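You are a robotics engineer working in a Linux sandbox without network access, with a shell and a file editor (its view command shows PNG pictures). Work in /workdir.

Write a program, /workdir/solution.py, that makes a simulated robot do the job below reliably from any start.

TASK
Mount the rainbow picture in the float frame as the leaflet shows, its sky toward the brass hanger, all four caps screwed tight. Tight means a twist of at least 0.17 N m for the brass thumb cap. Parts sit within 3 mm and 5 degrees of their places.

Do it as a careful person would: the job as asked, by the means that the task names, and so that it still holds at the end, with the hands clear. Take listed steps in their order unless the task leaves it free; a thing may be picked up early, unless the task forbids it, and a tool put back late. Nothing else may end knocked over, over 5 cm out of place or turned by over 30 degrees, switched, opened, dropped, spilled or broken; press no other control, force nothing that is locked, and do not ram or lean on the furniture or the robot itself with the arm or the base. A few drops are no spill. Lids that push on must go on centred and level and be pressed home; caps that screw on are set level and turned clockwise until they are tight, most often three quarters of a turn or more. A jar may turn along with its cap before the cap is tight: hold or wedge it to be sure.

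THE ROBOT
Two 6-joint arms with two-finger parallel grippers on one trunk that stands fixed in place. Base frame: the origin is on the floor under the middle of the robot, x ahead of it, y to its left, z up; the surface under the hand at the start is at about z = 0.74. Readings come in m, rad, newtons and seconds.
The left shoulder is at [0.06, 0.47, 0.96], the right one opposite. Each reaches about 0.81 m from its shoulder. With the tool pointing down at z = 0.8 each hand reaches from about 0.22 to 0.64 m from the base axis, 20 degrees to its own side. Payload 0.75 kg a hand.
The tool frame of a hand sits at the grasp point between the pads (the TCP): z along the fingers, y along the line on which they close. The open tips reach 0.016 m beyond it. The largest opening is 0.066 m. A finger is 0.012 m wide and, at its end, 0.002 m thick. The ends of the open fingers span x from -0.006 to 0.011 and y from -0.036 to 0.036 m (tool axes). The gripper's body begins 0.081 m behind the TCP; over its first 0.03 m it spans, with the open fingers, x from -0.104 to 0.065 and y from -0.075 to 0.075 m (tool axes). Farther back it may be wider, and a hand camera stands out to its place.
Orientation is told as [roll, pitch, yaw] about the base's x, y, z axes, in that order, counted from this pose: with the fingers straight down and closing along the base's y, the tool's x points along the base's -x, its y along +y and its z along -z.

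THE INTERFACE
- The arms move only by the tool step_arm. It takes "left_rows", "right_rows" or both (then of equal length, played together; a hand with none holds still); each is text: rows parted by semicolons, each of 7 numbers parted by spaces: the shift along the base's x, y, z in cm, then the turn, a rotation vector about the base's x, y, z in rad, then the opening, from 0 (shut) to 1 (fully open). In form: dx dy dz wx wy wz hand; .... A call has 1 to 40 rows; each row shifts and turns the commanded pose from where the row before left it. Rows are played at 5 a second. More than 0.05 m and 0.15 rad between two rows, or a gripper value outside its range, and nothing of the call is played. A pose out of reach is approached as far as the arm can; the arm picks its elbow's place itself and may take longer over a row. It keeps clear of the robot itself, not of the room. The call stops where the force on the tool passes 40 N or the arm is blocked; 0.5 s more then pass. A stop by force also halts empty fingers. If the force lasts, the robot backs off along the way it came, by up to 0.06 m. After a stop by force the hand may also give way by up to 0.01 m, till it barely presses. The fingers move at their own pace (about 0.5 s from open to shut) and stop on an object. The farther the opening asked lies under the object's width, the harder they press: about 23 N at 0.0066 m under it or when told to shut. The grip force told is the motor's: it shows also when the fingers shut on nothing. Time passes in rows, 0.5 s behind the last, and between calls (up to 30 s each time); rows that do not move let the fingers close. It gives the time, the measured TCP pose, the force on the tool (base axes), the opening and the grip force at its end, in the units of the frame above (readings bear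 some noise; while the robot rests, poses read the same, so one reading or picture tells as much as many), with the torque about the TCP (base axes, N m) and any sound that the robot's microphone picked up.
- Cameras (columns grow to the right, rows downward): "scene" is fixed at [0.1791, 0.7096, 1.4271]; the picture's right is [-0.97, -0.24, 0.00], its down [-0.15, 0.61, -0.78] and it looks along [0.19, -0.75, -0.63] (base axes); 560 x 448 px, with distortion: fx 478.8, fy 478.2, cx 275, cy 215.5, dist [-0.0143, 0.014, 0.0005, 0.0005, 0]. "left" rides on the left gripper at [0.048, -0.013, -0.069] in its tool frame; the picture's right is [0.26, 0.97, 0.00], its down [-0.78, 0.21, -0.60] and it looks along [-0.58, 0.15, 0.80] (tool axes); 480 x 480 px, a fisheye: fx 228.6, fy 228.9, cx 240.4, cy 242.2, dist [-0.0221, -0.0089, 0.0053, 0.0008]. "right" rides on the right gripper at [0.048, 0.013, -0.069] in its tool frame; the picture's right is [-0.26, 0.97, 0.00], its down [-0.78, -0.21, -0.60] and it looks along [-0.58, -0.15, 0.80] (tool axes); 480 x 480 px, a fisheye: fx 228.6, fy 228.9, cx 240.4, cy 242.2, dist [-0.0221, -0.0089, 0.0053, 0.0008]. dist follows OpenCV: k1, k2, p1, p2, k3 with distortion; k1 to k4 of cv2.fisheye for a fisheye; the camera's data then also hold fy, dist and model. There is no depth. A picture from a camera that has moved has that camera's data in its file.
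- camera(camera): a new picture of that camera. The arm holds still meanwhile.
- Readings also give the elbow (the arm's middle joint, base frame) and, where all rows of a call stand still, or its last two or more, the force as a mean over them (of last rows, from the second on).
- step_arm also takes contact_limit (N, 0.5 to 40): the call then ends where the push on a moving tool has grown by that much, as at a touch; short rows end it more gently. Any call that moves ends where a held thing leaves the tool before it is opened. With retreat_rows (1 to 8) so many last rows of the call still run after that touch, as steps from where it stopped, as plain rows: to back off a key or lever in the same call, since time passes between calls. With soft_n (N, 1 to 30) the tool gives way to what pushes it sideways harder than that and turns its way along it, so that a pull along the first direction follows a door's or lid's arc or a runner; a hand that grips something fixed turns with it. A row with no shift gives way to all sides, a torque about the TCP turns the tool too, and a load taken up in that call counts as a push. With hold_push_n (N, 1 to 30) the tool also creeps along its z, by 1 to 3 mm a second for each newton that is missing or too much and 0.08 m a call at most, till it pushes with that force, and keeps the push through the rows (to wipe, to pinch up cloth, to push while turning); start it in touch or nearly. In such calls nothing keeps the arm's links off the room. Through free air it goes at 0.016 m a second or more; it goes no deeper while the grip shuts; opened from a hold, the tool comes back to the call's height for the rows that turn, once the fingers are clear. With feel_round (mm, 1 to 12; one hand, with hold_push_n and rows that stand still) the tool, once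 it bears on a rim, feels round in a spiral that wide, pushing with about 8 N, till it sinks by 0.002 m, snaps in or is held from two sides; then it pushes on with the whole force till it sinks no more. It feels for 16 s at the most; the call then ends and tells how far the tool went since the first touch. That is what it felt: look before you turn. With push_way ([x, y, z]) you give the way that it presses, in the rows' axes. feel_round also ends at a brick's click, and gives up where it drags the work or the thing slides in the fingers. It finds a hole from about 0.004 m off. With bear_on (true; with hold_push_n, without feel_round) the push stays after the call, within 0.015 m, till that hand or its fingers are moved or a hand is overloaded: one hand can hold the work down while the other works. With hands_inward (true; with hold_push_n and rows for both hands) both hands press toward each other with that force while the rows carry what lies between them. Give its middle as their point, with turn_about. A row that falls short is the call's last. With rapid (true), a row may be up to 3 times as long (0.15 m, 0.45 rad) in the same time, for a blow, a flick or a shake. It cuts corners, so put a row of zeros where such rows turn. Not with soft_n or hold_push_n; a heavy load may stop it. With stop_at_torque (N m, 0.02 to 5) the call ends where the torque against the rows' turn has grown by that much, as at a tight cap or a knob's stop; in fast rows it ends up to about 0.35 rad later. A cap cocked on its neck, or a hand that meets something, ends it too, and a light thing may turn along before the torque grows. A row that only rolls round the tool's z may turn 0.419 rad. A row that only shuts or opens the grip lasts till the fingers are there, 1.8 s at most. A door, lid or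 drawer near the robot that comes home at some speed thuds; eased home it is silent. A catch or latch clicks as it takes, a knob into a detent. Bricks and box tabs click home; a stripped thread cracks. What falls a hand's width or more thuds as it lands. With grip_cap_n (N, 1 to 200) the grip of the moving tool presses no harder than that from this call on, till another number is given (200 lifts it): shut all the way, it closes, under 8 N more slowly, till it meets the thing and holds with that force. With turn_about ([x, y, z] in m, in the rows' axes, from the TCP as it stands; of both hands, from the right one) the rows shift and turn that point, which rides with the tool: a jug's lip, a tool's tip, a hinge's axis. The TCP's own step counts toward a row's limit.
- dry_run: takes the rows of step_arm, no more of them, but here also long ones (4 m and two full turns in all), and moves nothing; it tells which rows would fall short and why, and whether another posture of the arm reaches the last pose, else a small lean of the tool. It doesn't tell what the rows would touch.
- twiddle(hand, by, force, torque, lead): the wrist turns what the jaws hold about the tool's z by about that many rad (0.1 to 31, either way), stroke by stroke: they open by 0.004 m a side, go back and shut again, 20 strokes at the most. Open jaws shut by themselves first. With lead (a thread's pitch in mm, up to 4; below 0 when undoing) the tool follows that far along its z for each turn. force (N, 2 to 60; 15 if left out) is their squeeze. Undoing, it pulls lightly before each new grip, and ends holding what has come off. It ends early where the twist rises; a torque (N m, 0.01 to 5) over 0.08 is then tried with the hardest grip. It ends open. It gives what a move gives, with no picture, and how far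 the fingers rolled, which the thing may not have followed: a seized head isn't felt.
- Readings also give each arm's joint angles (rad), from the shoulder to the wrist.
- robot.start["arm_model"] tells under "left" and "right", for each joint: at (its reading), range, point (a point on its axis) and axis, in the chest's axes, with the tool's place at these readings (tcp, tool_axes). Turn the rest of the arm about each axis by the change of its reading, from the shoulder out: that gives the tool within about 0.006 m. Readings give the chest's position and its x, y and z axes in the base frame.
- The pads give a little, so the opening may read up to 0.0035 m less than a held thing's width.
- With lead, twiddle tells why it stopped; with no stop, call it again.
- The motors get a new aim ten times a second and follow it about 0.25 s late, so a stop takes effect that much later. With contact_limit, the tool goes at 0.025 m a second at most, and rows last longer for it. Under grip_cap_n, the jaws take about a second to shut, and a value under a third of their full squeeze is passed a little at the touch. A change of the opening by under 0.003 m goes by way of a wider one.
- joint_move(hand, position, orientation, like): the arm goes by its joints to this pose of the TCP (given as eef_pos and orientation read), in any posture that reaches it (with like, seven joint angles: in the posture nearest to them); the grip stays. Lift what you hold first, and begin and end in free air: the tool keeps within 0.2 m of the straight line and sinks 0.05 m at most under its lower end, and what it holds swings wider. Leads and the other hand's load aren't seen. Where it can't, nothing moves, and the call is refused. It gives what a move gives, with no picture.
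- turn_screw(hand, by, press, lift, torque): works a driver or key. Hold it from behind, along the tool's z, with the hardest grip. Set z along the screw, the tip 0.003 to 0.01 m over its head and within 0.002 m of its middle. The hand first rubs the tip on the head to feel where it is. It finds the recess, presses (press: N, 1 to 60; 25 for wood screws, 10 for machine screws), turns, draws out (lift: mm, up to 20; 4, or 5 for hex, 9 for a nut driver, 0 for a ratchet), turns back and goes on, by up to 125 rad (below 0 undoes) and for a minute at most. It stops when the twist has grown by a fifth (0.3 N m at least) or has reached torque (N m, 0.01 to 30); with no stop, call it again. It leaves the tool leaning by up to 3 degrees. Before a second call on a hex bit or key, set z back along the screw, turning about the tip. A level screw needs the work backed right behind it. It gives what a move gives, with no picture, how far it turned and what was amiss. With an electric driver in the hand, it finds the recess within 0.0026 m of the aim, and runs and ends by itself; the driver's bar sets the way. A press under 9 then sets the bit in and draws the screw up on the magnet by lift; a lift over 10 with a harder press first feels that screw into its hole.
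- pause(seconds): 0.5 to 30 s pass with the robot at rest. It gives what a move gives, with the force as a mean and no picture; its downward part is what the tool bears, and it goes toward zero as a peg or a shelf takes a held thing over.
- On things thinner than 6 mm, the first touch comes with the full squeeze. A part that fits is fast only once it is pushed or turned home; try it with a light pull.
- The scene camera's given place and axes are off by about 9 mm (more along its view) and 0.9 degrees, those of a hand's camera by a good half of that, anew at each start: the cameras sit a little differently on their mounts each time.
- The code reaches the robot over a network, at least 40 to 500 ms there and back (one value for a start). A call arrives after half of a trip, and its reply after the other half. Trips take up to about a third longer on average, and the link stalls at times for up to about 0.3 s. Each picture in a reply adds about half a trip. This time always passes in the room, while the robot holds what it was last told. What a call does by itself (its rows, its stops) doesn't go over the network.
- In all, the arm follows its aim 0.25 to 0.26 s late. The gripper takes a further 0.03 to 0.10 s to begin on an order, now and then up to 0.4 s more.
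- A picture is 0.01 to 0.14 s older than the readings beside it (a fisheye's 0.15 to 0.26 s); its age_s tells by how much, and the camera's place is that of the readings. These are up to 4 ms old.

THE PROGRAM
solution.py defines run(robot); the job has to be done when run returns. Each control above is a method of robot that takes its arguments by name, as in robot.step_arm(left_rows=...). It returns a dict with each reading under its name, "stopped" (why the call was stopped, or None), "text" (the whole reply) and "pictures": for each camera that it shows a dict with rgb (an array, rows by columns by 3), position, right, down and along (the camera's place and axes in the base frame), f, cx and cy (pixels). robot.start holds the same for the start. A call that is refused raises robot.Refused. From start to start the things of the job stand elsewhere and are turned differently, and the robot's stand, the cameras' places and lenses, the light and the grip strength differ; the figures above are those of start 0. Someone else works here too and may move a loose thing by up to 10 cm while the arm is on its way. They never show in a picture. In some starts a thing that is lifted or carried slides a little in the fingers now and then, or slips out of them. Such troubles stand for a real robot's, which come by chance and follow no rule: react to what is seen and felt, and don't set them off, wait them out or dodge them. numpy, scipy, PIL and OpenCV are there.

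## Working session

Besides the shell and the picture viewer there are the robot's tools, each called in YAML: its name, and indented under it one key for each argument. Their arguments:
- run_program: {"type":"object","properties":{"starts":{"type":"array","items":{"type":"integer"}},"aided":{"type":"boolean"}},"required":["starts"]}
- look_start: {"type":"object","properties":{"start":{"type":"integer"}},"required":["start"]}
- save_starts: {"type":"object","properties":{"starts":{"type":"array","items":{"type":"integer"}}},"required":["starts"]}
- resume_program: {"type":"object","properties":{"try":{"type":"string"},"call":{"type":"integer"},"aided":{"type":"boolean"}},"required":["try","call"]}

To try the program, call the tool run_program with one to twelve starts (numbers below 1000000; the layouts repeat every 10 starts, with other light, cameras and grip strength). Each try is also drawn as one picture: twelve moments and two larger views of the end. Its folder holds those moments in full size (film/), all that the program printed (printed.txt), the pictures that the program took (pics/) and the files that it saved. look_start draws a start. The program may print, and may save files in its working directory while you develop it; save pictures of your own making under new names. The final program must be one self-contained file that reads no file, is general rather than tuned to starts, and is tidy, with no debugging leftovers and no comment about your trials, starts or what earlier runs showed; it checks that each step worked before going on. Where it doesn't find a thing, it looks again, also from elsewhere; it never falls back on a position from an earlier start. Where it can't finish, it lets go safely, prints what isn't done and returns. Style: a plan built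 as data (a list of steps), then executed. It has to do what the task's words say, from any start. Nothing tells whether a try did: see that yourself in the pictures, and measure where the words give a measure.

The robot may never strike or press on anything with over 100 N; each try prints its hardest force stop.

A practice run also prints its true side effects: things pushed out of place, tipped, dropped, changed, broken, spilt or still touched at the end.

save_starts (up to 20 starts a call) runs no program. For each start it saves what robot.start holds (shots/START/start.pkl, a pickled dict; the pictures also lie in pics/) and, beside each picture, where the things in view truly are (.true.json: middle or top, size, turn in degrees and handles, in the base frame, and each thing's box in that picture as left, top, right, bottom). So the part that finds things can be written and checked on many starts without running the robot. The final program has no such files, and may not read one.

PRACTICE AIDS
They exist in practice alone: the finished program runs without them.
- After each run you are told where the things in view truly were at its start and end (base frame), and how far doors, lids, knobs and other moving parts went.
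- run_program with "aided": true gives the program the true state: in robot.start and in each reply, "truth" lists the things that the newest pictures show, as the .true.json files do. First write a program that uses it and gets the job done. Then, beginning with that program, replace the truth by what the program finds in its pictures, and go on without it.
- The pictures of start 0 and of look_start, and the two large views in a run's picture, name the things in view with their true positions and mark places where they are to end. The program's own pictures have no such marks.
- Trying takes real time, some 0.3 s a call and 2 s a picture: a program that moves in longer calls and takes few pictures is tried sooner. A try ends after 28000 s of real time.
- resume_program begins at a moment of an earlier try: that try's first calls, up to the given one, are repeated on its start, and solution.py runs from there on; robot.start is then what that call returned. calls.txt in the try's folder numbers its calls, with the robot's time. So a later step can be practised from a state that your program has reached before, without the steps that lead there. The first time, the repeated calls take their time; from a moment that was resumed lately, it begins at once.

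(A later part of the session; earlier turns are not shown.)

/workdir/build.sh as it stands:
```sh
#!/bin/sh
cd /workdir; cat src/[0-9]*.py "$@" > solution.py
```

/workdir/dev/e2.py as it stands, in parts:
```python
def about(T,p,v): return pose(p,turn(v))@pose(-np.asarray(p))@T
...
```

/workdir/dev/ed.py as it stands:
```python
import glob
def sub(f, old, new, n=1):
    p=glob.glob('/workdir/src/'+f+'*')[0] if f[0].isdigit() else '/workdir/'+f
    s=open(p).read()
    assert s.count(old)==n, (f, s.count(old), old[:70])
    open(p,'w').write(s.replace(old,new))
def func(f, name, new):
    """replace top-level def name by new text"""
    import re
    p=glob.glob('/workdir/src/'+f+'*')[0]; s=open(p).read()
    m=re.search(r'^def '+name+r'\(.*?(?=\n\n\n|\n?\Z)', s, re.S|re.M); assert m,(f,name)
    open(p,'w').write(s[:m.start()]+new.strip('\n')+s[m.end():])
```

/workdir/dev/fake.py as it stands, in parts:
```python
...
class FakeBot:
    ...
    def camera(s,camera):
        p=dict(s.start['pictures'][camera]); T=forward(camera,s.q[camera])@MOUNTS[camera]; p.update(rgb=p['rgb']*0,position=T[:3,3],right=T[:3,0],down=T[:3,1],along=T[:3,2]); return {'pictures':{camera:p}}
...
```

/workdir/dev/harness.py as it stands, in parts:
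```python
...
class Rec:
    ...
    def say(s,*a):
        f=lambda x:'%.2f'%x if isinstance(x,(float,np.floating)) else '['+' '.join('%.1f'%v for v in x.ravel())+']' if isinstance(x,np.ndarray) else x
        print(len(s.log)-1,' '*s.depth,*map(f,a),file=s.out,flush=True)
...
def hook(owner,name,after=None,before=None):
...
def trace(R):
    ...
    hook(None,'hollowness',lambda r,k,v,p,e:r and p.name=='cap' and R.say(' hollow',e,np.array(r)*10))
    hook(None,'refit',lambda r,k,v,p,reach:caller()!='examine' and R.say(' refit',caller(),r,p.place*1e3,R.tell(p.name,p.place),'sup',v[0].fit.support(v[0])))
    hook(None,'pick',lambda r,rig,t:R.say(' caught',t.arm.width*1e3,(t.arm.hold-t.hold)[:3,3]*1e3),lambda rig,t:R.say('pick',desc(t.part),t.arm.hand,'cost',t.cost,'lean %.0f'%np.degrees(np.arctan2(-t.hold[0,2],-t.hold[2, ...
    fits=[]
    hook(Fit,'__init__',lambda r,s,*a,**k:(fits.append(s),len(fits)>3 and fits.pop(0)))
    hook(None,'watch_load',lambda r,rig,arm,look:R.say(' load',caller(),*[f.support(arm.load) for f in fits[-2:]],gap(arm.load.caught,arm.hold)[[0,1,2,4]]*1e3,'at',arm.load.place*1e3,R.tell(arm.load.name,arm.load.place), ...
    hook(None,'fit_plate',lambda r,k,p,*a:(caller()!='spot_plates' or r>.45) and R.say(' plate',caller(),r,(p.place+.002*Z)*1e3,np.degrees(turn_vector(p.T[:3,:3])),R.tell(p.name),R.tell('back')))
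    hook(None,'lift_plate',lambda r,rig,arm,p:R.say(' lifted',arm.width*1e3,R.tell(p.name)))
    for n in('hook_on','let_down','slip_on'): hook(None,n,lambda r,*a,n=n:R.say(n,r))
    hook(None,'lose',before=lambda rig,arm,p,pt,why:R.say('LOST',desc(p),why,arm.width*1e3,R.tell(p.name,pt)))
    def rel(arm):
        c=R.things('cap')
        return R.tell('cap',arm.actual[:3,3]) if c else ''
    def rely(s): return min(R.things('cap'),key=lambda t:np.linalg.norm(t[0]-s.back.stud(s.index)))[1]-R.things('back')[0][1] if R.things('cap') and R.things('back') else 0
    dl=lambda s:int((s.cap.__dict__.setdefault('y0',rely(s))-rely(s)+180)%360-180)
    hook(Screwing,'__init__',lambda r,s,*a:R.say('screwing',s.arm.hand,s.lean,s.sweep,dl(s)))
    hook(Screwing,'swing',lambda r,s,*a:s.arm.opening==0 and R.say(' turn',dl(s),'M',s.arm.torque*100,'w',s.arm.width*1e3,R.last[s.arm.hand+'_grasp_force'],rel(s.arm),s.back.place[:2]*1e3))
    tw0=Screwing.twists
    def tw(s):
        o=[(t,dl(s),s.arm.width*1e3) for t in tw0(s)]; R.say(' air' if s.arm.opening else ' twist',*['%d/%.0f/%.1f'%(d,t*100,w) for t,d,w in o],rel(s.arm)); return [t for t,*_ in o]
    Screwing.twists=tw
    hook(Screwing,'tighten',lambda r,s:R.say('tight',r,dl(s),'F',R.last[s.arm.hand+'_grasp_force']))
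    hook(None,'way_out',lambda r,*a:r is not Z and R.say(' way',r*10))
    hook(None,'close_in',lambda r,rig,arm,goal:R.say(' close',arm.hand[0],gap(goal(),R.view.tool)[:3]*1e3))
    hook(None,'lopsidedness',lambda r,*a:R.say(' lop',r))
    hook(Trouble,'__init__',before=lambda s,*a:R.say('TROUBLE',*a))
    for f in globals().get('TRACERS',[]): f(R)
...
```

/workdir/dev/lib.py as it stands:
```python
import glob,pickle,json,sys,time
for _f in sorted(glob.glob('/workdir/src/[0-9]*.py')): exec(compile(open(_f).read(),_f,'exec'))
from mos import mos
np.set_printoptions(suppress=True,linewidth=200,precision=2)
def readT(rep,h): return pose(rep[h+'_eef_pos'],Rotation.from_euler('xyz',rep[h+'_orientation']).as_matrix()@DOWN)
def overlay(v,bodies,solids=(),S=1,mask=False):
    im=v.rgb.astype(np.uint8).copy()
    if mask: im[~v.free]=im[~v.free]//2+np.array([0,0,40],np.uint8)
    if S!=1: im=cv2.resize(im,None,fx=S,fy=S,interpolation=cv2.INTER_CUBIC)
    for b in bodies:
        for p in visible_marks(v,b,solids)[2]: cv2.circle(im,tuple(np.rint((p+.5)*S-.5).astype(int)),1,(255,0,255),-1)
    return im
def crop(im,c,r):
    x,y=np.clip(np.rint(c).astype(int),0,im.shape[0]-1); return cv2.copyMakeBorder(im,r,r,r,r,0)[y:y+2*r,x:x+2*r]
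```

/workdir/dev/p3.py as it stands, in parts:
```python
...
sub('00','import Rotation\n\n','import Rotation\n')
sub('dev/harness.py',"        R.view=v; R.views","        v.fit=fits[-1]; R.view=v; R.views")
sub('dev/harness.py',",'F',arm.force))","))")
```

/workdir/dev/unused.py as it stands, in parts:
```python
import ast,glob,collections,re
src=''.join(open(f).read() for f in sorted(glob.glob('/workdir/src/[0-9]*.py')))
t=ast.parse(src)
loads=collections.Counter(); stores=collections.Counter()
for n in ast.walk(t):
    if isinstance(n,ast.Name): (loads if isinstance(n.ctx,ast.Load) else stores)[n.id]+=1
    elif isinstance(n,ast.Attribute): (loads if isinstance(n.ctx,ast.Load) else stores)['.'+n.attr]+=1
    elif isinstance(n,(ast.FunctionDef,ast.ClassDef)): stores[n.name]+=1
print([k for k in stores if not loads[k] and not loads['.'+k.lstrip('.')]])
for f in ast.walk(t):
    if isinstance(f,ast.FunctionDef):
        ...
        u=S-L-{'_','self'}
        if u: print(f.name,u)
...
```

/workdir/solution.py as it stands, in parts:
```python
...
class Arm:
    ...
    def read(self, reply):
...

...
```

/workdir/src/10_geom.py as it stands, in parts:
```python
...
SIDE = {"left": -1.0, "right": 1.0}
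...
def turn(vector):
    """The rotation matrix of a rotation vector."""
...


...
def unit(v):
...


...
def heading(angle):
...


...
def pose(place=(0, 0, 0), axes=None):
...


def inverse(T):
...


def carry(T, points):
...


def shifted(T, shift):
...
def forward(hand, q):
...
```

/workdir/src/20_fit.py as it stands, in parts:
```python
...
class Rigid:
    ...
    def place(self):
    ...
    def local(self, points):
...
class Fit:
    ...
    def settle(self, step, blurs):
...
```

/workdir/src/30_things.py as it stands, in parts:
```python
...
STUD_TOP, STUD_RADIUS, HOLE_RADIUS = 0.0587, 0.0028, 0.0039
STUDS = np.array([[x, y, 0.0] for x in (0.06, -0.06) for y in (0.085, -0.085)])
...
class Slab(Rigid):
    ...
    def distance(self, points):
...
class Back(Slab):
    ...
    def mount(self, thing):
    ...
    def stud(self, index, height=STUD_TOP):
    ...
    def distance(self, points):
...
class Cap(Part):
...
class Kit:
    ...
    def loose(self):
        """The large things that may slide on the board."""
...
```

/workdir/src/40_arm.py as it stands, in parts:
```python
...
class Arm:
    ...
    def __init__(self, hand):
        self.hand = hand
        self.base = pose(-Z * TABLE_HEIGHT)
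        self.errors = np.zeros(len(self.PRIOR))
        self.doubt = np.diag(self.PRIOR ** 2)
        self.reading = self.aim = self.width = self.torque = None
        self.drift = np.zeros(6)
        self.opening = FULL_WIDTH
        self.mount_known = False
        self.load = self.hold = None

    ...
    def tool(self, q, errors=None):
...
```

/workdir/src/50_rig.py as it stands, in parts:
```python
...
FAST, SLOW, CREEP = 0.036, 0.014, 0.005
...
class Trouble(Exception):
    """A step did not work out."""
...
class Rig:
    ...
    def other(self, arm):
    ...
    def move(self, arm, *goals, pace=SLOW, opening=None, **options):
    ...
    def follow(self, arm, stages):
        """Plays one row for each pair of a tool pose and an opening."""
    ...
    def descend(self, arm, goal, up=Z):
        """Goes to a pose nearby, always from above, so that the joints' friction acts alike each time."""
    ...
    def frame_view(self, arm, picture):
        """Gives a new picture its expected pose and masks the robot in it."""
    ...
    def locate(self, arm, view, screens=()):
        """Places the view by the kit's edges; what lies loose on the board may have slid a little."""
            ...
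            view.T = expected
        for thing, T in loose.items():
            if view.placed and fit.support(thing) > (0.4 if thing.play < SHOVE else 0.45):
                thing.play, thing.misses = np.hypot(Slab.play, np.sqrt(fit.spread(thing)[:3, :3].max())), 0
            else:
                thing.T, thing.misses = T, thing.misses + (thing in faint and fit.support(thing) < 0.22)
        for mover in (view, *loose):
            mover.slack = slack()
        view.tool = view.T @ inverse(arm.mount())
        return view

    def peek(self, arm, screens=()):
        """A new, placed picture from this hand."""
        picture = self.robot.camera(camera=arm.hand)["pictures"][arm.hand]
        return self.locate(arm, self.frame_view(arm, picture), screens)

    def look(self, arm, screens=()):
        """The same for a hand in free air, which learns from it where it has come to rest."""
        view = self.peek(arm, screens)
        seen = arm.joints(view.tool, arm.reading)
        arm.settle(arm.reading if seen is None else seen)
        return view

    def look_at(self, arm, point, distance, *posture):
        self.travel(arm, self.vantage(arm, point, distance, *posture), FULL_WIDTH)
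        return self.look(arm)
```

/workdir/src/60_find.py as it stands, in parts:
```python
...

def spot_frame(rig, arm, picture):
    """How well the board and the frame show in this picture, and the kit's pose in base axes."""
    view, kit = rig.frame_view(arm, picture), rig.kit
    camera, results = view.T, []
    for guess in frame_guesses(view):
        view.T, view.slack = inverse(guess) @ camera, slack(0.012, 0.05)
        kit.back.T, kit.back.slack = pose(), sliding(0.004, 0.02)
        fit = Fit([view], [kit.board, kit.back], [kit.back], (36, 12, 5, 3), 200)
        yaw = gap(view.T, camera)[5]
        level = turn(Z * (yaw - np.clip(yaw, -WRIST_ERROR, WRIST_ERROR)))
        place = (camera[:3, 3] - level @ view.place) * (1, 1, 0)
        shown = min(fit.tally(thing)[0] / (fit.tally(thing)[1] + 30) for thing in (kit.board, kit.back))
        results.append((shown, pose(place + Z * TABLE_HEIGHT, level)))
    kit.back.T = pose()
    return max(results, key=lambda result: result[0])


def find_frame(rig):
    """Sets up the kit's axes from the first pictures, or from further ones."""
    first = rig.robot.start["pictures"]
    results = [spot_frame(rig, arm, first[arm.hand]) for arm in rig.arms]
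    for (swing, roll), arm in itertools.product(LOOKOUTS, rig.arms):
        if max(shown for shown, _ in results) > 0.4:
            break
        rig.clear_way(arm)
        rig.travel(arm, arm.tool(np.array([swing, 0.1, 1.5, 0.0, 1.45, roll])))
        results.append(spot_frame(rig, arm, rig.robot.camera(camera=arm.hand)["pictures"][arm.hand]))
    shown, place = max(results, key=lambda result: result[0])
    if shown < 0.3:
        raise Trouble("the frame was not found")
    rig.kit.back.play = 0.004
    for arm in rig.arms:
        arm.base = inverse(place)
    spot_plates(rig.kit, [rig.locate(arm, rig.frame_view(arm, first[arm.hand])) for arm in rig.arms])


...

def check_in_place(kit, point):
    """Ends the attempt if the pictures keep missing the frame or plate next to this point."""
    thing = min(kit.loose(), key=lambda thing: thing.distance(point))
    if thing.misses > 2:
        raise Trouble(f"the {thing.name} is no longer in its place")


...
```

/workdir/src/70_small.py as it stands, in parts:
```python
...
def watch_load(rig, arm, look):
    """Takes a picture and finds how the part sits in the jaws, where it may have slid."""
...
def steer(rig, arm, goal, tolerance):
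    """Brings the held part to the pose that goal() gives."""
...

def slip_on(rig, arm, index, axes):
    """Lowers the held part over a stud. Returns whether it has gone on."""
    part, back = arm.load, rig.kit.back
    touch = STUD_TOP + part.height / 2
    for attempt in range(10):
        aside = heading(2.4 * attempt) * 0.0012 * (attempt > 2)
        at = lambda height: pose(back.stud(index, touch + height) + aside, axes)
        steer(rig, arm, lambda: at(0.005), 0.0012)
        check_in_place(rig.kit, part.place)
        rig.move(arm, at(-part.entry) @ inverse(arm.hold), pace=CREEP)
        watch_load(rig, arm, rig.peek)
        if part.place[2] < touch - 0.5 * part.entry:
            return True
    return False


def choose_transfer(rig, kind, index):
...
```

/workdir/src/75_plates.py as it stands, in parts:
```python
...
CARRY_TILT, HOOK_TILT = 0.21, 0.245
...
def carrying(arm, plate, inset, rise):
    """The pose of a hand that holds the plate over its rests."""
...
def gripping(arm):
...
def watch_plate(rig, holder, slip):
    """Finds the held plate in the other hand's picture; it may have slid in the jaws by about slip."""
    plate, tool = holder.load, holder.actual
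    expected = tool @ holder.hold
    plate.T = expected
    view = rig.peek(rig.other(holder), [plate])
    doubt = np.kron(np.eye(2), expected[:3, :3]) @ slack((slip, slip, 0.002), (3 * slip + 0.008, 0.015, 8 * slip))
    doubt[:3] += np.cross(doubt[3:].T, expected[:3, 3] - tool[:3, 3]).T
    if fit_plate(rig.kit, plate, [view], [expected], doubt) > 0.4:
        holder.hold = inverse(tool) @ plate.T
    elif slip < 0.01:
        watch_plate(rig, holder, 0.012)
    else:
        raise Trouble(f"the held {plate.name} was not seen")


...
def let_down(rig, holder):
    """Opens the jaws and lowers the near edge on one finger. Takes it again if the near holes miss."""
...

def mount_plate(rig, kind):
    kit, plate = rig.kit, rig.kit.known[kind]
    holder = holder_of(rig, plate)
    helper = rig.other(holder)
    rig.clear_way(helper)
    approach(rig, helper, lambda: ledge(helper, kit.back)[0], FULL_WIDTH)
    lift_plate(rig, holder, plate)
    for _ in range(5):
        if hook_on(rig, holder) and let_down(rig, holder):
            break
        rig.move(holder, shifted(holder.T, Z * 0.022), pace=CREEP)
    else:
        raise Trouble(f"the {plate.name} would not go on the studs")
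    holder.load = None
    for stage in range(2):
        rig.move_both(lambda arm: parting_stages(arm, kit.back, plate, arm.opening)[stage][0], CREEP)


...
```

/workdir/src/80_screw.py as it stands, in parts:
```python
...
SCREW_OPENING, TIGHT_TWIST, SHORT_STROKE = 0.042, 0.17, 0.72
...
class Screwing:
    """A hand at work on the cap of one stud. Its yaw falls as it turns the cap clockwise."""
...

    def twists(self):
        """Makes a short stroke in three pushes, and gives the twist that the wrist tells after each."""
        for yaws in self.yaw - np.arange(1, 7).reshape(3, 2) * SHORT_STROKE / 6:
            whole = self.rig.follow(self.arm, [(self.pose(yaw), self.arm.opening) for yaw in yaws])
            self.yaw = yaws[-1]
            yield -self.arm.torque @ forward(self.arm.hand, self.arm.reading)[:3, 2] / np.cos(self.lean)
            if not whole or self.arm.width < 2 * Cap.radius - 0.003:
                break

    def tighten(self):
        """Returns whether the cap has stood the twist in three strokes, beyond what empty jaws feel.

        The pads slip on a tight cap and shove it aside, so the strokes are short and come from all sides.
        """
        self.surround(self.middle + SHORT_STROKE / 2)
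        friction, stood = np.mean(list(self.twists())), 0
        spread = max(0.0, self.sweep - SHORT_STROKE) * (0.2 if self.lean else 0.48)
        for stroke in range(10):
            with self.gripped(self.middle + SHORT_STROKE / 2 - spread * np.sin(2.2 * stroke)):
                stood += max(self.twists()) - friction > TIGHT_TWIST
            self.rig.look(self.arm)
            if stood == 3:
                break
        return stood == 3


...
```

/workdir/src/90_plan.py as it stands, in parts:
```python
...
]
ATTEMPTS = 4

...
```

```bash
cd /workdir && cp -r src old/src_v5 && cd dev && cat > p30.py <<'EOF'
from ed import *
# --- stare
sub('40','''        self.reading = self.aim = self.width = self.torque = None
''','''        self.reading = self.aim = self.width = self.torque = self.residual = None
''')
sub('50','''        view.tool = view.T @ inverse(arm.mount())
        return view

    def peek(self, arm, screens=()):
        """A new, placed picture from this hand."""
        picture = self.robot.camera(camera=arm.hand)["pictures"][arm.hand]
        return self.locate(arm, self.frame_view(arm, picture), screens)
''','''        view.tool = view.T @ inverse(arm.mount())
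        arm.residual = inverse(arm.tool(view.joints) @ arm.mount()) @ view.T
        return view

    def snap(self, arm):
        return self.frame_view(arm, self.robot.camera(camera=arm.hand)["pictures"][arm.hand])

    def stare(self, arm):
        """A further picture from a hand that waits where its last one was placed."""
        view = self.snap(arm)
        view.T = view.T @ arm.residual
        return view

    def peek(self, arm, screens=()):
        """A new, placed picture from this hand."""
        return self.locate(arm, self.snap(arm), screens)
''')
sub('60','''def spot_frame(rig, arm, picture):
    """How well the board and the frame show in this picture, and the kit's pose in base axes."""
    view, kit = rig.frame_view(arm, picture), rig.kit
''','''def spot_frame(kit, view):
    """How well the board and the frame show in this view, and the kit's pose in base axes."""
''')
sub('60','results = [spot_frame(rig, arm, first[arm.hand]) for arm in rig.arms]','results = [spot_frame(rig.kit, rig.frame_view(arm, first[arm.hand])) for arm in rig.arms]')
sub('60','results.append(spot_frame(rig, arm, rig.robot.camera(camera=arm.hand)["pictures"][arm.hand]))','results.append(spot_frame(rig.kit, rig.snap(arm)))')
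# --- allowance
sub('70','''def slip_on(rig, arm, index, axes):''','''def allowance(drifts):
    """How far aside to aim after lowerings that failed with these drifts: against them, and ever wider round about."""
    count, total = len(drifts), np.clip(drifts, -0.003, 0.003).sum(0)
    return heading(2.4 * count) * 0.0007 * np.sqrt(max(0, count - 1)) - (X + Y) * total / (count + 0.7)


def slip_on(rig, arm, index, axes):''')
func('70','slip_on','''
def slip_on(rig, arm, index, axes):
    """Lowers the held part over a stud. Returns whether it has gone on."""
    part, back, drifts = arm.load, rig.kit.back, []
    touch = STUD_TOP + part.height / 2
    at = lambda height: pose(back.stud(index, touch + height) + allowance(drifts), axes)
    for _ in range(10):
        steer(rig, arm, lambda: at(0.005), 0.0012)
        check_in_place(rig.kit, part.place)
        rig.move(arm, at(-part.entry) @ inverse(arm.hold), pace=CREEP)
        watch_load(rig, arm, rig.peek)
        if part.place[2] < touch - 0.5 * part.entry:
            return True
        drifts.append(part.place - at(0.0)[:3, 3])
    return False
''')
sub('75','view = rig.peek(rig.other(holder), [plate])\n    doubt','view = rig.stare(rig.other(holder))\n    doubt')
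func('75','hook_on','''
def hook_on(rig, holder, drifts):
    """Sets the plate's far holes over their studs. Returns whether both have gone on, and notes the drift if not."""
    plate, back, aside = holder.load, rig.kit.back, allowance(drifts)
    far = Y * SIDE[holder.hand] * STUDS[0, 1]
    holes = far + np.outer((1, -1), X * STUDS[0])
    misses = lambda: back.local(carry(plate.T, holes)) - holes - aside - Z * STUD_TOP

    def at(height, tilt=CARRY_TILT):
        hinge = pose(far + aside + Z * (STUD_TOP + height), turn(np.cross(Z, unit(far)) * tilt))
        return back.T @ hinge @ pose(-far) @ inverse(holder.hold)

    plate.T = holder.actual @ holder.hold
    rig.peek(rig.other(holder), [plate])
    check_in_place(rig.kit, back.place, 0)
    if gripping(holder):
        rig.move(holder, shifted(at(0.02), -0.3 * far), pace=0.02)
    for step, height in enumerate((0.008, 0.005, 0.005, 0.005, 0.005, None)):
        if not gripping(holder):
            raise Trouble(f"the {plate.name} slipped out of the hand")
        holder.settle(holder.reading)
        watch_plate(rig, holder, 0.002 if step else 0.005)
        if height is None or step > 1 and np.abs(misses()[:, :2]).max() < 0.0012:
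            break
        rig.descend(holder, at(height))
    rig.move(holder, at(-0.008, HOOK_TILT), pace=CREEP)
    watch_plate(rig, holder, 0.003)
    if misses()[:, 2].max() < -0.003:
        return True
    drifts.append(misses().mean(0))
    return False
''')
sub('75','''    for _ in range(5):
        if hook_on(rig, holder) and let_down(rig, holder):
            break
        rig.move(holder, shifted(holder.T, Z * 0.022), pace=CREEP)
''','''    for _ in range(7):
        if hook_on(rig, holder, drifts) and let_down(rig, holder):
            break
        rig.move(holder, shifted(holder.T, Z * 0.035), pace=CREEP)
        rig.move(holder, carrying(holder, plate, 0.03, 0.095), pace=0.02)
        kit.back.play = 0.003
''')
sub('75','''def mount_plate(rig, kind):
    kit, plate = rig.kit, rig.kit.known[kind]
''','''def mount_plate(rig, kind):
    kit, plate, drifts = rig.kit, rig.kit.known[kind], []
''')
sub('60','''def check_in_place(kit, point):
    """Ends the attempt if the pictures keep missing the frame or plate next to this point."""
    thing = min(kit.loose(), key=lambda thing: thing.distance(point))
    if thing.misses > 2:''','''def check_in_place(kit, point, patience=2):
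    """Ends the attempt if more pictures than patience have missed the frame or plate next to this point."""
    thing = min(kit.loose(), key=lambda thing: thing.distance(point))
    if thing.misses > patience:''')
sub('90','ATTEMPTS = 4','ATTEMPTS = 7')
EOF
python p30.py; grep -n 'slip_on False' ../runs/016*/out.txt | wc -l; grep -n 'slip_on True' ../runs/016*/out.txt | wc -l; grep -h -B14 'slip_on True' ../runs/016_start7[2-3]/out.txt | grep 'load slip_on\|load steer\|slip_on' | head -70
```

```text
0
92
161   load steer 0.59 0.59 [-0.3 0.0 0.1 -3.0] at [63.0 84.5 74.5] T(62 83 74 y-44 t1) sup 0.82
163   load steer 0.58 0.58 [-0.2 -0.0 -0.2 0.6] at [59.3 85.5 73.2] T(58 84 73 y-45 t1) sup 0.82
165   load steer 0.58 0.58 [-0.2 0.0 -0.2 -0.8] at [58.8 87.3 71.5] T(58 86 72 y-45 t1) sup 0.81
167   load slip_on 0.63 0.66 [-0.3 -0.0 -0.2 -2.5] at [61.8 86.4 56.0] T(61 85 56 y-45 t1) sup 0.82
167  slip_on True
183   load steer 0.53 0.53 [-0.3 0.1 -0.3 -0.3] at [61.0 -85.1 71.9] T(60 -86 71 y-35 t1) sup 0.85
185   load slip_on 0.53 0.53 [-0.5 0.2 -0.2 -0.2] at [60.8 -85.1 57.3] T(60 -86 57 y-35 t1) sup 0.84
185  slip_on True
209   load steer 0.52 0.52 [-0.1 0.0 0.3 -1.0] at [-57.1 85.8 72.4] T(-56 85 71 y113 t2) sup 0.82
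211   load steer 0.54 0.55 [-0.1 0.0 0.3 -2.8] at [-58.3 84.4 74.2] T(-57 84 72 y113 t2) sup 0.82
213   load steer 0.53 0.52 [-0.0 0.1 0.2 -0.9] at [-59.1 84.2 74.0] T(-58 84 72 y112 t2) sup 0.83
215   load slip_on 0.57 0.60 [-0.1 0.0 0.2 6.8] at [-60.0 84.7 59.4] T(-59 84 58 y112 t4) sup 0.79
215  slip_on True
235   load steer 0.38 0.38 [0.2 -0.2 0.7 -0.4] at [-61.6 -86.3 72.5] T(-61 -86 71 y-22 t0) sup 0.87
237   load steer 0.36 0.35 [0.6 -0.2 0.5 -4.0] at [-61.5 -86.0 72.0] T(-60 -86 71 y-23 t0) sup 0.87
239   load slip_on 0.32 0.42 [0.3 -0.0 0.2 1.5] at [-61.1 -85.7 56.8] T(-60 -86 55 y-23 t1) sup 0.86
239  slip_on True
370   load steer 0.79 0.78 [0.0 -0.2 -0.1 4.3] at [59.5 84.6 70.9] T(59 83 71 y-176 t3) sup 0.81
372   load steer 0.79 0.77 [0.0 -0.2 -0.2 3.2] at [60.1 85.0 70.8] T(59 84 71 y-176 t3) sup 0.80
374   load slip_on 0.66 0.69 [-0.0 -0.2 -0.3 0.0] at [60.9 86.4 60.7] T(60 85 60 y-176 t0) sup 0.80
374  slip_on True
485   load steer 0.65 0.68 [0.5 0.1 -0.9 1.9] at [61.6 -83.8 71.2] T(61 -84 70 y-59 t0) sup 0.83
487   load slip_on 0.63 0.67 [0.6 0.1 -0.9 4.6] at [60.9 -83.3 61.4] T(61 -83 60 y-59 t0) sup 0.70
487  slip_on True
596   load steer 0.68 0.71 [0.2 0.1 -0.8 3.5] at [-61.9 81.8 70.3] T(-60 81 69 y9 t0) sup 0.72
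598   load steer 0.67 0.70 [0.1 -0.0 -0.8 3.4] at [-61.0 82.5 69.6] T(-59 82 69 y9 t0) sup 0.73
600   load slip_on 0.68 0.71 [0.0 0.1 -0.7 3.6] at [-62.1 83.3 61.0] T(-61 83 60 y9 t0) sup 0.73
600  slip_on True
699   load steer 0.63 0.64 [0.5 0.0 -0.5 2.6] at [-64.9 -74.9 70.4] T(-64 -76 70 y-58 t0) sup 0.82
701   load slip_on 0.60 0.61 [0.5 0.1 -0.3 2.8] at [-64.9 -74.6 60.4] T(-64 -75 60 y-59 t0) sup 0.83
701  slip_on True
106   load steer 0.61 0.61 [0.3 -0.2 -0.2 -2.4] at [60.3 84.6 72.5] T(60 84 72 y3 t0) sup 0.84
108   load slip_on 0.54 0.54 [0.3 -0.2 -0.3 -1.6] at [60.9 85.8 56.5] T(61 85 57 y3 t0) sup 0.84
108  slip_on True
123   load steer 0.60 0.61 [0.2 0.1 -0.4 -2.0] at [60.3 -84.1 71.8] T(59 -84 72 y-129 t1) sup 0.87
125   load steer 0.59 0.61 [0.3 0.2 -0.5 -6.2] at [62.5 -83.3 75.7] T(62 -84 76 y-129 t0) sup 0.85
127   load steer 0.59 0.60 [0.1 0.0 -0.4 -0.1] at [59.7 -83.9 71.8] T(58 -84 72 y-129 t0) sup 0.87
129   load slip_on 0.62 0.62 [0.1 0.0 -0.3 3.2] at [61.5 -84.4 58.6] T(61 -85 59 y-129 t0) sup 0.89
129  slip_on True
146   load steer 0.64 0.61 [0.3 -0.0 0.3 -2.8] at [-60.4 85.3 74.0] T(-60 84 73 y59 t0) sup 0.84
148   load slip_on 0.62 0.63 [0.3 0.0 0.6 3.7] at [-60.2 86.5 58.0] T(-60 85 58 y59 t0) sup 0.84
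148  slip_on True
168   load steer 0.61 0.62 [-0.7 -0.0 -0.2 2.5] at [-60.2 -85.5 71.9] T(-60 -87 72 y-101 t0) sup 0.84
170   load slip_on 0.59 0.62 [-0.6 -0.2 -0.5 10.4] at [-59.8 -85.4 58.2] T(-60 -86 58 y-102 t1) sup 0.82
170  slip_on True
235   load steer 0.72 0.70 [0.7 0.0 -0.0 0.8] at [57.5 82.3 68.2] T(57 82 68 y-157 t1) sup 0.79
237   load steer 0.69 0.69 [0.5 0.1 0.2 -0.4] at [60.4 85.9 71.7] T(60 85 72 y-157 t0) sup 0.77
239   load slip_on 0.73 0.72 [0.6 0.1 0.2 1.2] at [61.7 85.2 60.6] T(61 85 60 y-157 t0) sup 0.80
239  slip_on True
367   load steer 0.57 0.67 [-0.4 0.1 -1.8 1.1] at [61.4 -89.9 75.6] T(62 -90 75 y7 t1) sup 0.76
369   load steer 0.58 0.66 [-0.3 0.0 -1.8 1.0] at [56.7 -89.3 72.4] T(57 -90 71 y8 t0) sup 0.82
371   load steer 0.59 0.66 [-0.4 0.0 -1.8 2.8] at [56.3 -85.8 69.1] T(57 -86 68 y7 t0) sup 0.81
373   load slip_on 0.62 0.69 [-0.4 0.0 -1.8 2.6] at [57.3 -87.1 60.9] T(57 -88 60 y8 t0) sup 0.77
373  slip_on True
487   load steer 0.64 0.64 [0.0 0.1 -0.8 1.7] at [-61.9 83.7 70.5] T(-61 83 70 y-139 t0) sup 0.74
489   load slip_on 0.58 0.68 [0.1 0.1 -1.0 5.2] at [-60.7 84.2 65.1] T(-60 84 65 y-139 t2) sup 0.71
491   load steer 0.60 0.67 [0.1 0.1 -1.0 4.8] at [-59.6 84.2 71.9] T(-59 84 71 y-139 t2) sup 0.74
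493   load steer 0.60 0.68 [0.2 0.1 -1.0 4.3] at [-60.1 84.5 70.9] T(-59 84 70 y-139 t2) sup 0.75
495   load steer 0.62 0.67 [0.2 0.1 -1.0 2.4] at [-61.1 83.7 72.4] T(-60 83 72 y-139 t2) sup 0.75
497   load slip_on 0.64 0.68 [-0.0 0.1 -1.0 4.7] at [-61.9 83.5 60.7] T(-61 83 60 y-139 t0) sup 0.69
497  slip_on True
596   load steer 0.67 0.70 [0.2 0.0 -0.9 4.1] at [-66.0 -84.9 70.4] T(-65 -85 69 y-74 t0) sup 0.80
598   load steer 0.65 0.69 [0.2 -0.1 -1.0 2.3] at [-66.4 -86.3 70.9] T(-65 -87 70 y-74 t1) sup 0.79
600   load slip_on 0.69 0.70 [0.0 -0.0 -0.7 2.5] at [-66.3 -86.6 61.0] T(-65 -87 60 y-74 t0) sup 0.78
600  slip_on True
```

```bash
cd /workdir/dev && cat > p31.py <<'EOF'
from ed import *
sub('80','''    def twists(self):
        """Makes a short stroke in three pushes, and gives the twist that the wrist tells after each."""
        for yaws in self.yaw - np.arange(1, 7).reshape(3, 2) * SHORT_STROKE / 6:
            whole = self.rig.follow(self.arm, [(self.pose(yaw), self.arm.opening) for yaw in yaws])
            self.yaw = yaws[-1]
            yield -self.arm.torque @ forward(self.arm.hand, self.arm.reading)[:3, 2] / np.cos(self.lean)
            if not whole or self.arm.width < 2 * Cap.radius - 0.003:
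                break
''','''    def twist(self):
        """The twist against the hand: told by its last joint alone, unless it leans far."""
        along = forward(self.arm.hand, self.arm.reading)[:3, 2]
        return self.arm.torque @ (-along / np.cos(self.lean) if self.lean < 0.45 else Z)

    def wrench(self, limit=np.inf):
        """Makes a short stroke in three pushes, or till the twist passes the limit. Returns the twist after each."""
        twists = []
        for yaws in self.yaw - np.arange(1, 7).reshape(3, 2) * SHORT_STROKE / 6:
            whole = self.rig.follow(self.arm, [(self.pose(yaw), self.arm.opening) for yaw in yaws])
            self.yaw = yaws[-1]
            twists.append(self.twist())
            if not whole or twists[-1] > limit or self.arm.width < 2 * Cap.radius - 0.003:
                break
        return twists
''')
sub('80','''        """Returns whether the cap has stood the twist in three strokes, beyond what empty jaws feel.
''','''        """Returns whether the cap has stood the twist three times, or twice its double, beyond what empty jaws feel.
''')
sub('80','np.mean(list(self.twists())), 0','np.mean(self.wrench()), 0')
sub('80','''                stood += max(self.twists()) - friction > TIGHT_TWIST
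            self.rig.look(self.arm)
            if stood == 3:
                break
        return stood == 3
''','''                twist = max(self.wrench(friction + 2 * TIGHT_TWIST)) - friction
            self.rig.look(self.arm)
            stood += 1.5 if twist > 2 * TIGHT_TWIST else twist > TIGHT_TWIST
            if stood >= 3:
                return True
        return False
''')
sub('dev/harness.py','''    tw0=Screwing.twists
    def tw(s):
        o=[(t,dl(s),s.arm.width*1e3) for t in tw0(s)]; R.say(' air' if s.arm.opening else ' twist',*['%d/%.0f/%.1f'%(d,t*100,w) for t,d,w in o],rel(s.arm)); return [t for t,*_ in o]
    Screwing.twists=tw
''','''    tws=[]
    hook(Screwing,'twist',lambda t,s:tws.append('%d/%.0f/%.1f'%(dl(s),t*100,s.arm.width*1e3)))
    hook(Screwing,'wrench',lambda r,s,*a:(R.say(' air' if s.arm.opening else ' twist',*tws,rel(s.arm)),tws.clear()))
''')
sub('dev/harness.py',"for n in('hook_on','let_down','slip_on'): hook(None,n,lambda r,*a,n=n:R.say(n,r))","for n in('hook_on','let_down','slip_on'): hook(None,n,lambda r,*a,n=n:R.say(n,r,np.array(a[2])*1e3 if n=='hook_on' else ''))")
EOF
python p31.py; cd ..; ./build.sh; python dev/unused.py; cat dev/oracle.py
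```

```text
['_']
hides {'eye'}
bore {'end'}
marks {'eye'}

Counter({115: 16, 120: 4})
# dry run of the whole plan with perception replaced by an oracle
from fake import *
import lib
G=lib.__dict__
from lay import LAY
def go(n):
    O,things=LAY[n]; bot=FakeBot(n)
    def ff(rig):
        for a in rig.arms: a.base=pose(-O); a.mount_known=True
        for k,p in zip((Panel,Pane),REST_PLACES): q=k(pose(p)); rig.kit.known[k]=q; rig.kit.plates.append(q)
        print(' survey views',len(survey(rig)),len(survey(rig)))
        for nm,c,y,ti,_ in things:
            k=Spacer if 'spacer' in nm else Cap if 'cap' in nm else None
            if k:
                c=c.copy(); c[2]=rig.kit.floor(c)+(k.radius if ti>45 else k.height/2); rig.kit.parts.append(k(pose(c,turn(Z*np.radians(y+90*FLIP))@turn(Y*np.pi/2) if ti>45 else None)))
    def loc(s,arm,v,screens=()): v.placed=True; v.tool=v.T@inverse(arm.mount()); return v
    def pk(rig,t):
        f=lambda T:(np.degrees(np.arccos(-(T@inverse(t.hold))[2,2].round(6))).round().item(),round(float(t.arm.room(T@inverse(t.hold))),2))
        print('  ',t.part.name,np.int32(t.part.place[:2]*1e3),'L'*int(t.part.lying),t.arm.hand,'cost %.2f'%t.cost,'lean %.0f'%np.degrees(np.arctan2(-t.hold[0,2],-t.hold[2,2])),f(t.start),f(t.goal),np.int32(t.goal[:3,3]*1e3),way_out(rig,t)); pick0(rig,t)
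    def fp(kit,plate,views,guesses,doubt): plate.T=guesses[0]; return 1
    def wl(rig,arm,look): arm.load.T=look(arm).tool@arm.hold
    Rig.locate=loc; G.update(lopsidedness=lambda*a:0,refit=lambda*a:1,holding=lambda*a:True,gripping=lambda*a:True,pick=pk,fit_plate=fp,watch_load=wl)
    PLAN[0]=('ff',ff); t=time.time(); print('layout',n); run(bot); print(' sim',round(bot.r['time']),'cpu',round(time.time()-t),flush=True)
pick0=pick; FLIP=1
for n in sys.argv[1:]:
    FLIP=-1 if n[0]=='-' else 1; go(abs(int(n)))
```

```bash
cd /workdir/dev && OMP_NUM_THREADS=1 timeout 550 python oracle.py 3 2>&1 | tail -30; cd ..; ./build.sh dev/harness.py; python -c "import ast;ast.parse(open('solution.py').read())"
```

```text
LIMIT right [ 0.7   0.3   3.23  2.45  1.15 -1.9 ]
LIMIT right [ 0.7   0.14  3.23  2.39  1.03 -1.77]
LIMIT right [ 0.7  -0.01  3.23  2.32  0.92 -1.64]
LIMIT right [ 0.7  -0.16  3.22  2.21  0.82 -1.48]
LIMIT right [ 0.7  -0.3   3.22  2.1   0.74 -1.32]
LIMIT right [ 0.7  -0.41  3.21  1.97  0.7  -1.16]
LIMIT right [ 0.7  -0.51  3.2   1.85  0.65 -1.  ]
LIMIT right [ 0.7  -0.6   3.2   1.73  0.64 -0.85]
LIMIT right [ 0.7  -0.68  3.19  1.6   0.63 -0.69]
LIMIT right [ 0.7  -0.76  3.18  1.48  0.62 -0.54]
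LIMIT right [ 0.7  -0.84  3.16  1.36  0.64 -0.4 ]
LIMIT right [ 0.69 -0.9   3.13  1.24  0.67 -0.27]
LIMIT right [-1.98  0.63  3.05 -0.52  0.89 -1.32]
LIMIT right [-1.84  0.66  3.06 -0.37  0.81 -1.38]
LIMIT right [-1.72  0.68  3.07 -0.21  0.77 -1.45]
LIMIT right [-1.6   0.7   3.08 -0.05  0.74 -1.54]
LIMIT right [-1.5   0.71  3.08  0.1   0.73 -1.63]
LIMIT right [-1.39  0.71  3.08  0.26  0.75 -1.73]
LIMIT right [-1.28  0.69  3.07  0.41  0.77 -1.82]
LIMIT right [-1.15  0.68  3.06  0.57  0.82 -1.89]
LIMIT right [-1.02  0.67  3.05  0.72  0.88 -1.96]
While trying to mount the picture: matmul: Input operand 1 does not have enough dimensions (has 0, gufunc core with signature (n?,k),(k,m?)->(n?,m?) requires 1).
LIMIT right [-1.05  0.64  3.04  0.66  0.92 -1.89]
LIMIT right [-1.19  0.66  3.05  0.51  0.85 -1.84]
LIMIT right [-1.32  0.68  3.05  0.35  0.81 -1.76]
LIMIT right [-1.43  0.69  3.04  0.2   0.78 -1.68]
While trying to mount the picture: matmul: Input operand 1 does not have enough dimensions (has 0, gufunc core with signature (n?,k),(k,m?)->(n?,m?) requires 1).
While trying to mount the picture: matmul: Input operand 1 does not have enough dimensions (has 0, gufunc core with signature (n?,k),(k,m?)->(n?,m?) requires 1).
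Not done: mount the picture; seat the picture; put on the top left spacer; put on the top right spacer; put on the bottom left spacer; put on the bottom right spacer; make room for the pane; mount the pane; seat the pane; screw on the top left cap; screw on the top right cap; screw on the bottom left cap; screw on the bottom right cap
 sim 569 cpu 49
```

```bash
cd /workdir/dev && python - <<'EOF'
from ed import *
sub('40','''        self.reading = self.aim = self.width = self.torque = self.residual = None
        self.drift = np.zeros(6)
''','''        self.reading = self.aim = self.width = self.torque = None
        self.drift, self.residual = np.zeros(6), pose()
''')
EOF
cd ..; ./build.sh; cd dev; OMP_NUM_THREADS=1 timeout 550 python oracle.py 3 2>&1 | tail -16; cd ..; ./build.sh dev/harness.py
```

```text
layout 3
 survey views 12 12
   spacer [-167  226]  right cost 0.08 lean -11 (11.0, 0.28) (11.0, 0.23) [60 85 57] [0. 0. 1.]
   spacer [-140  136]  right cost 0.00 lean -0 (0.0, 0.39) (0.0, 0.49) [ 60 -85  57] [0. 0. 1.]
   spacer [170 227]  left cost 1.47 lean -34 (34.0, 0.08) (34.0, 0.28) [-60  85  57] [0. 0. 1.]
   spacer [-131   53]  right cost 0.00 lean -0 (0.0, 0.57) (0.0, 0.63) [-60 -85  57] [0. 0. 1.]
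   cap [ 162 -119]  right cost 0.09 lean -11 (11.0, 0.22) (11.0, 0.23) [60 85 59] [0.5 0.  1. ]
A cap is screwed down, but the fingers slip on it before the full twist is felt.
   cap [  46 -155]  right cost 0.00 lean -0 (0.0, 0.53) (0.0, 0.49) [ 60 -85  59] [0. 0. 1.]
A cap is screwed down, but the fingers slip on it before the full twist is felt.
   cap [  45 -213]  right cost 0.00 lean -0 (0.0, 0.57) (0.0, 0.45) [-60  85  59] [0. 0. 1.]
A cap is screwed down, but the fingers slip on it before the full twist is felt.
   cap [   1 -145]  right cost 0.00 lean -0 (0.0, 0.58) (0.0, 0.64) [-60 -85  59] [0. 0. 1.]
A cap is screwed down, but the fingers slip on it before the full twist is felt.
The picture is mounted.
 sim 1402 cpu 114
```

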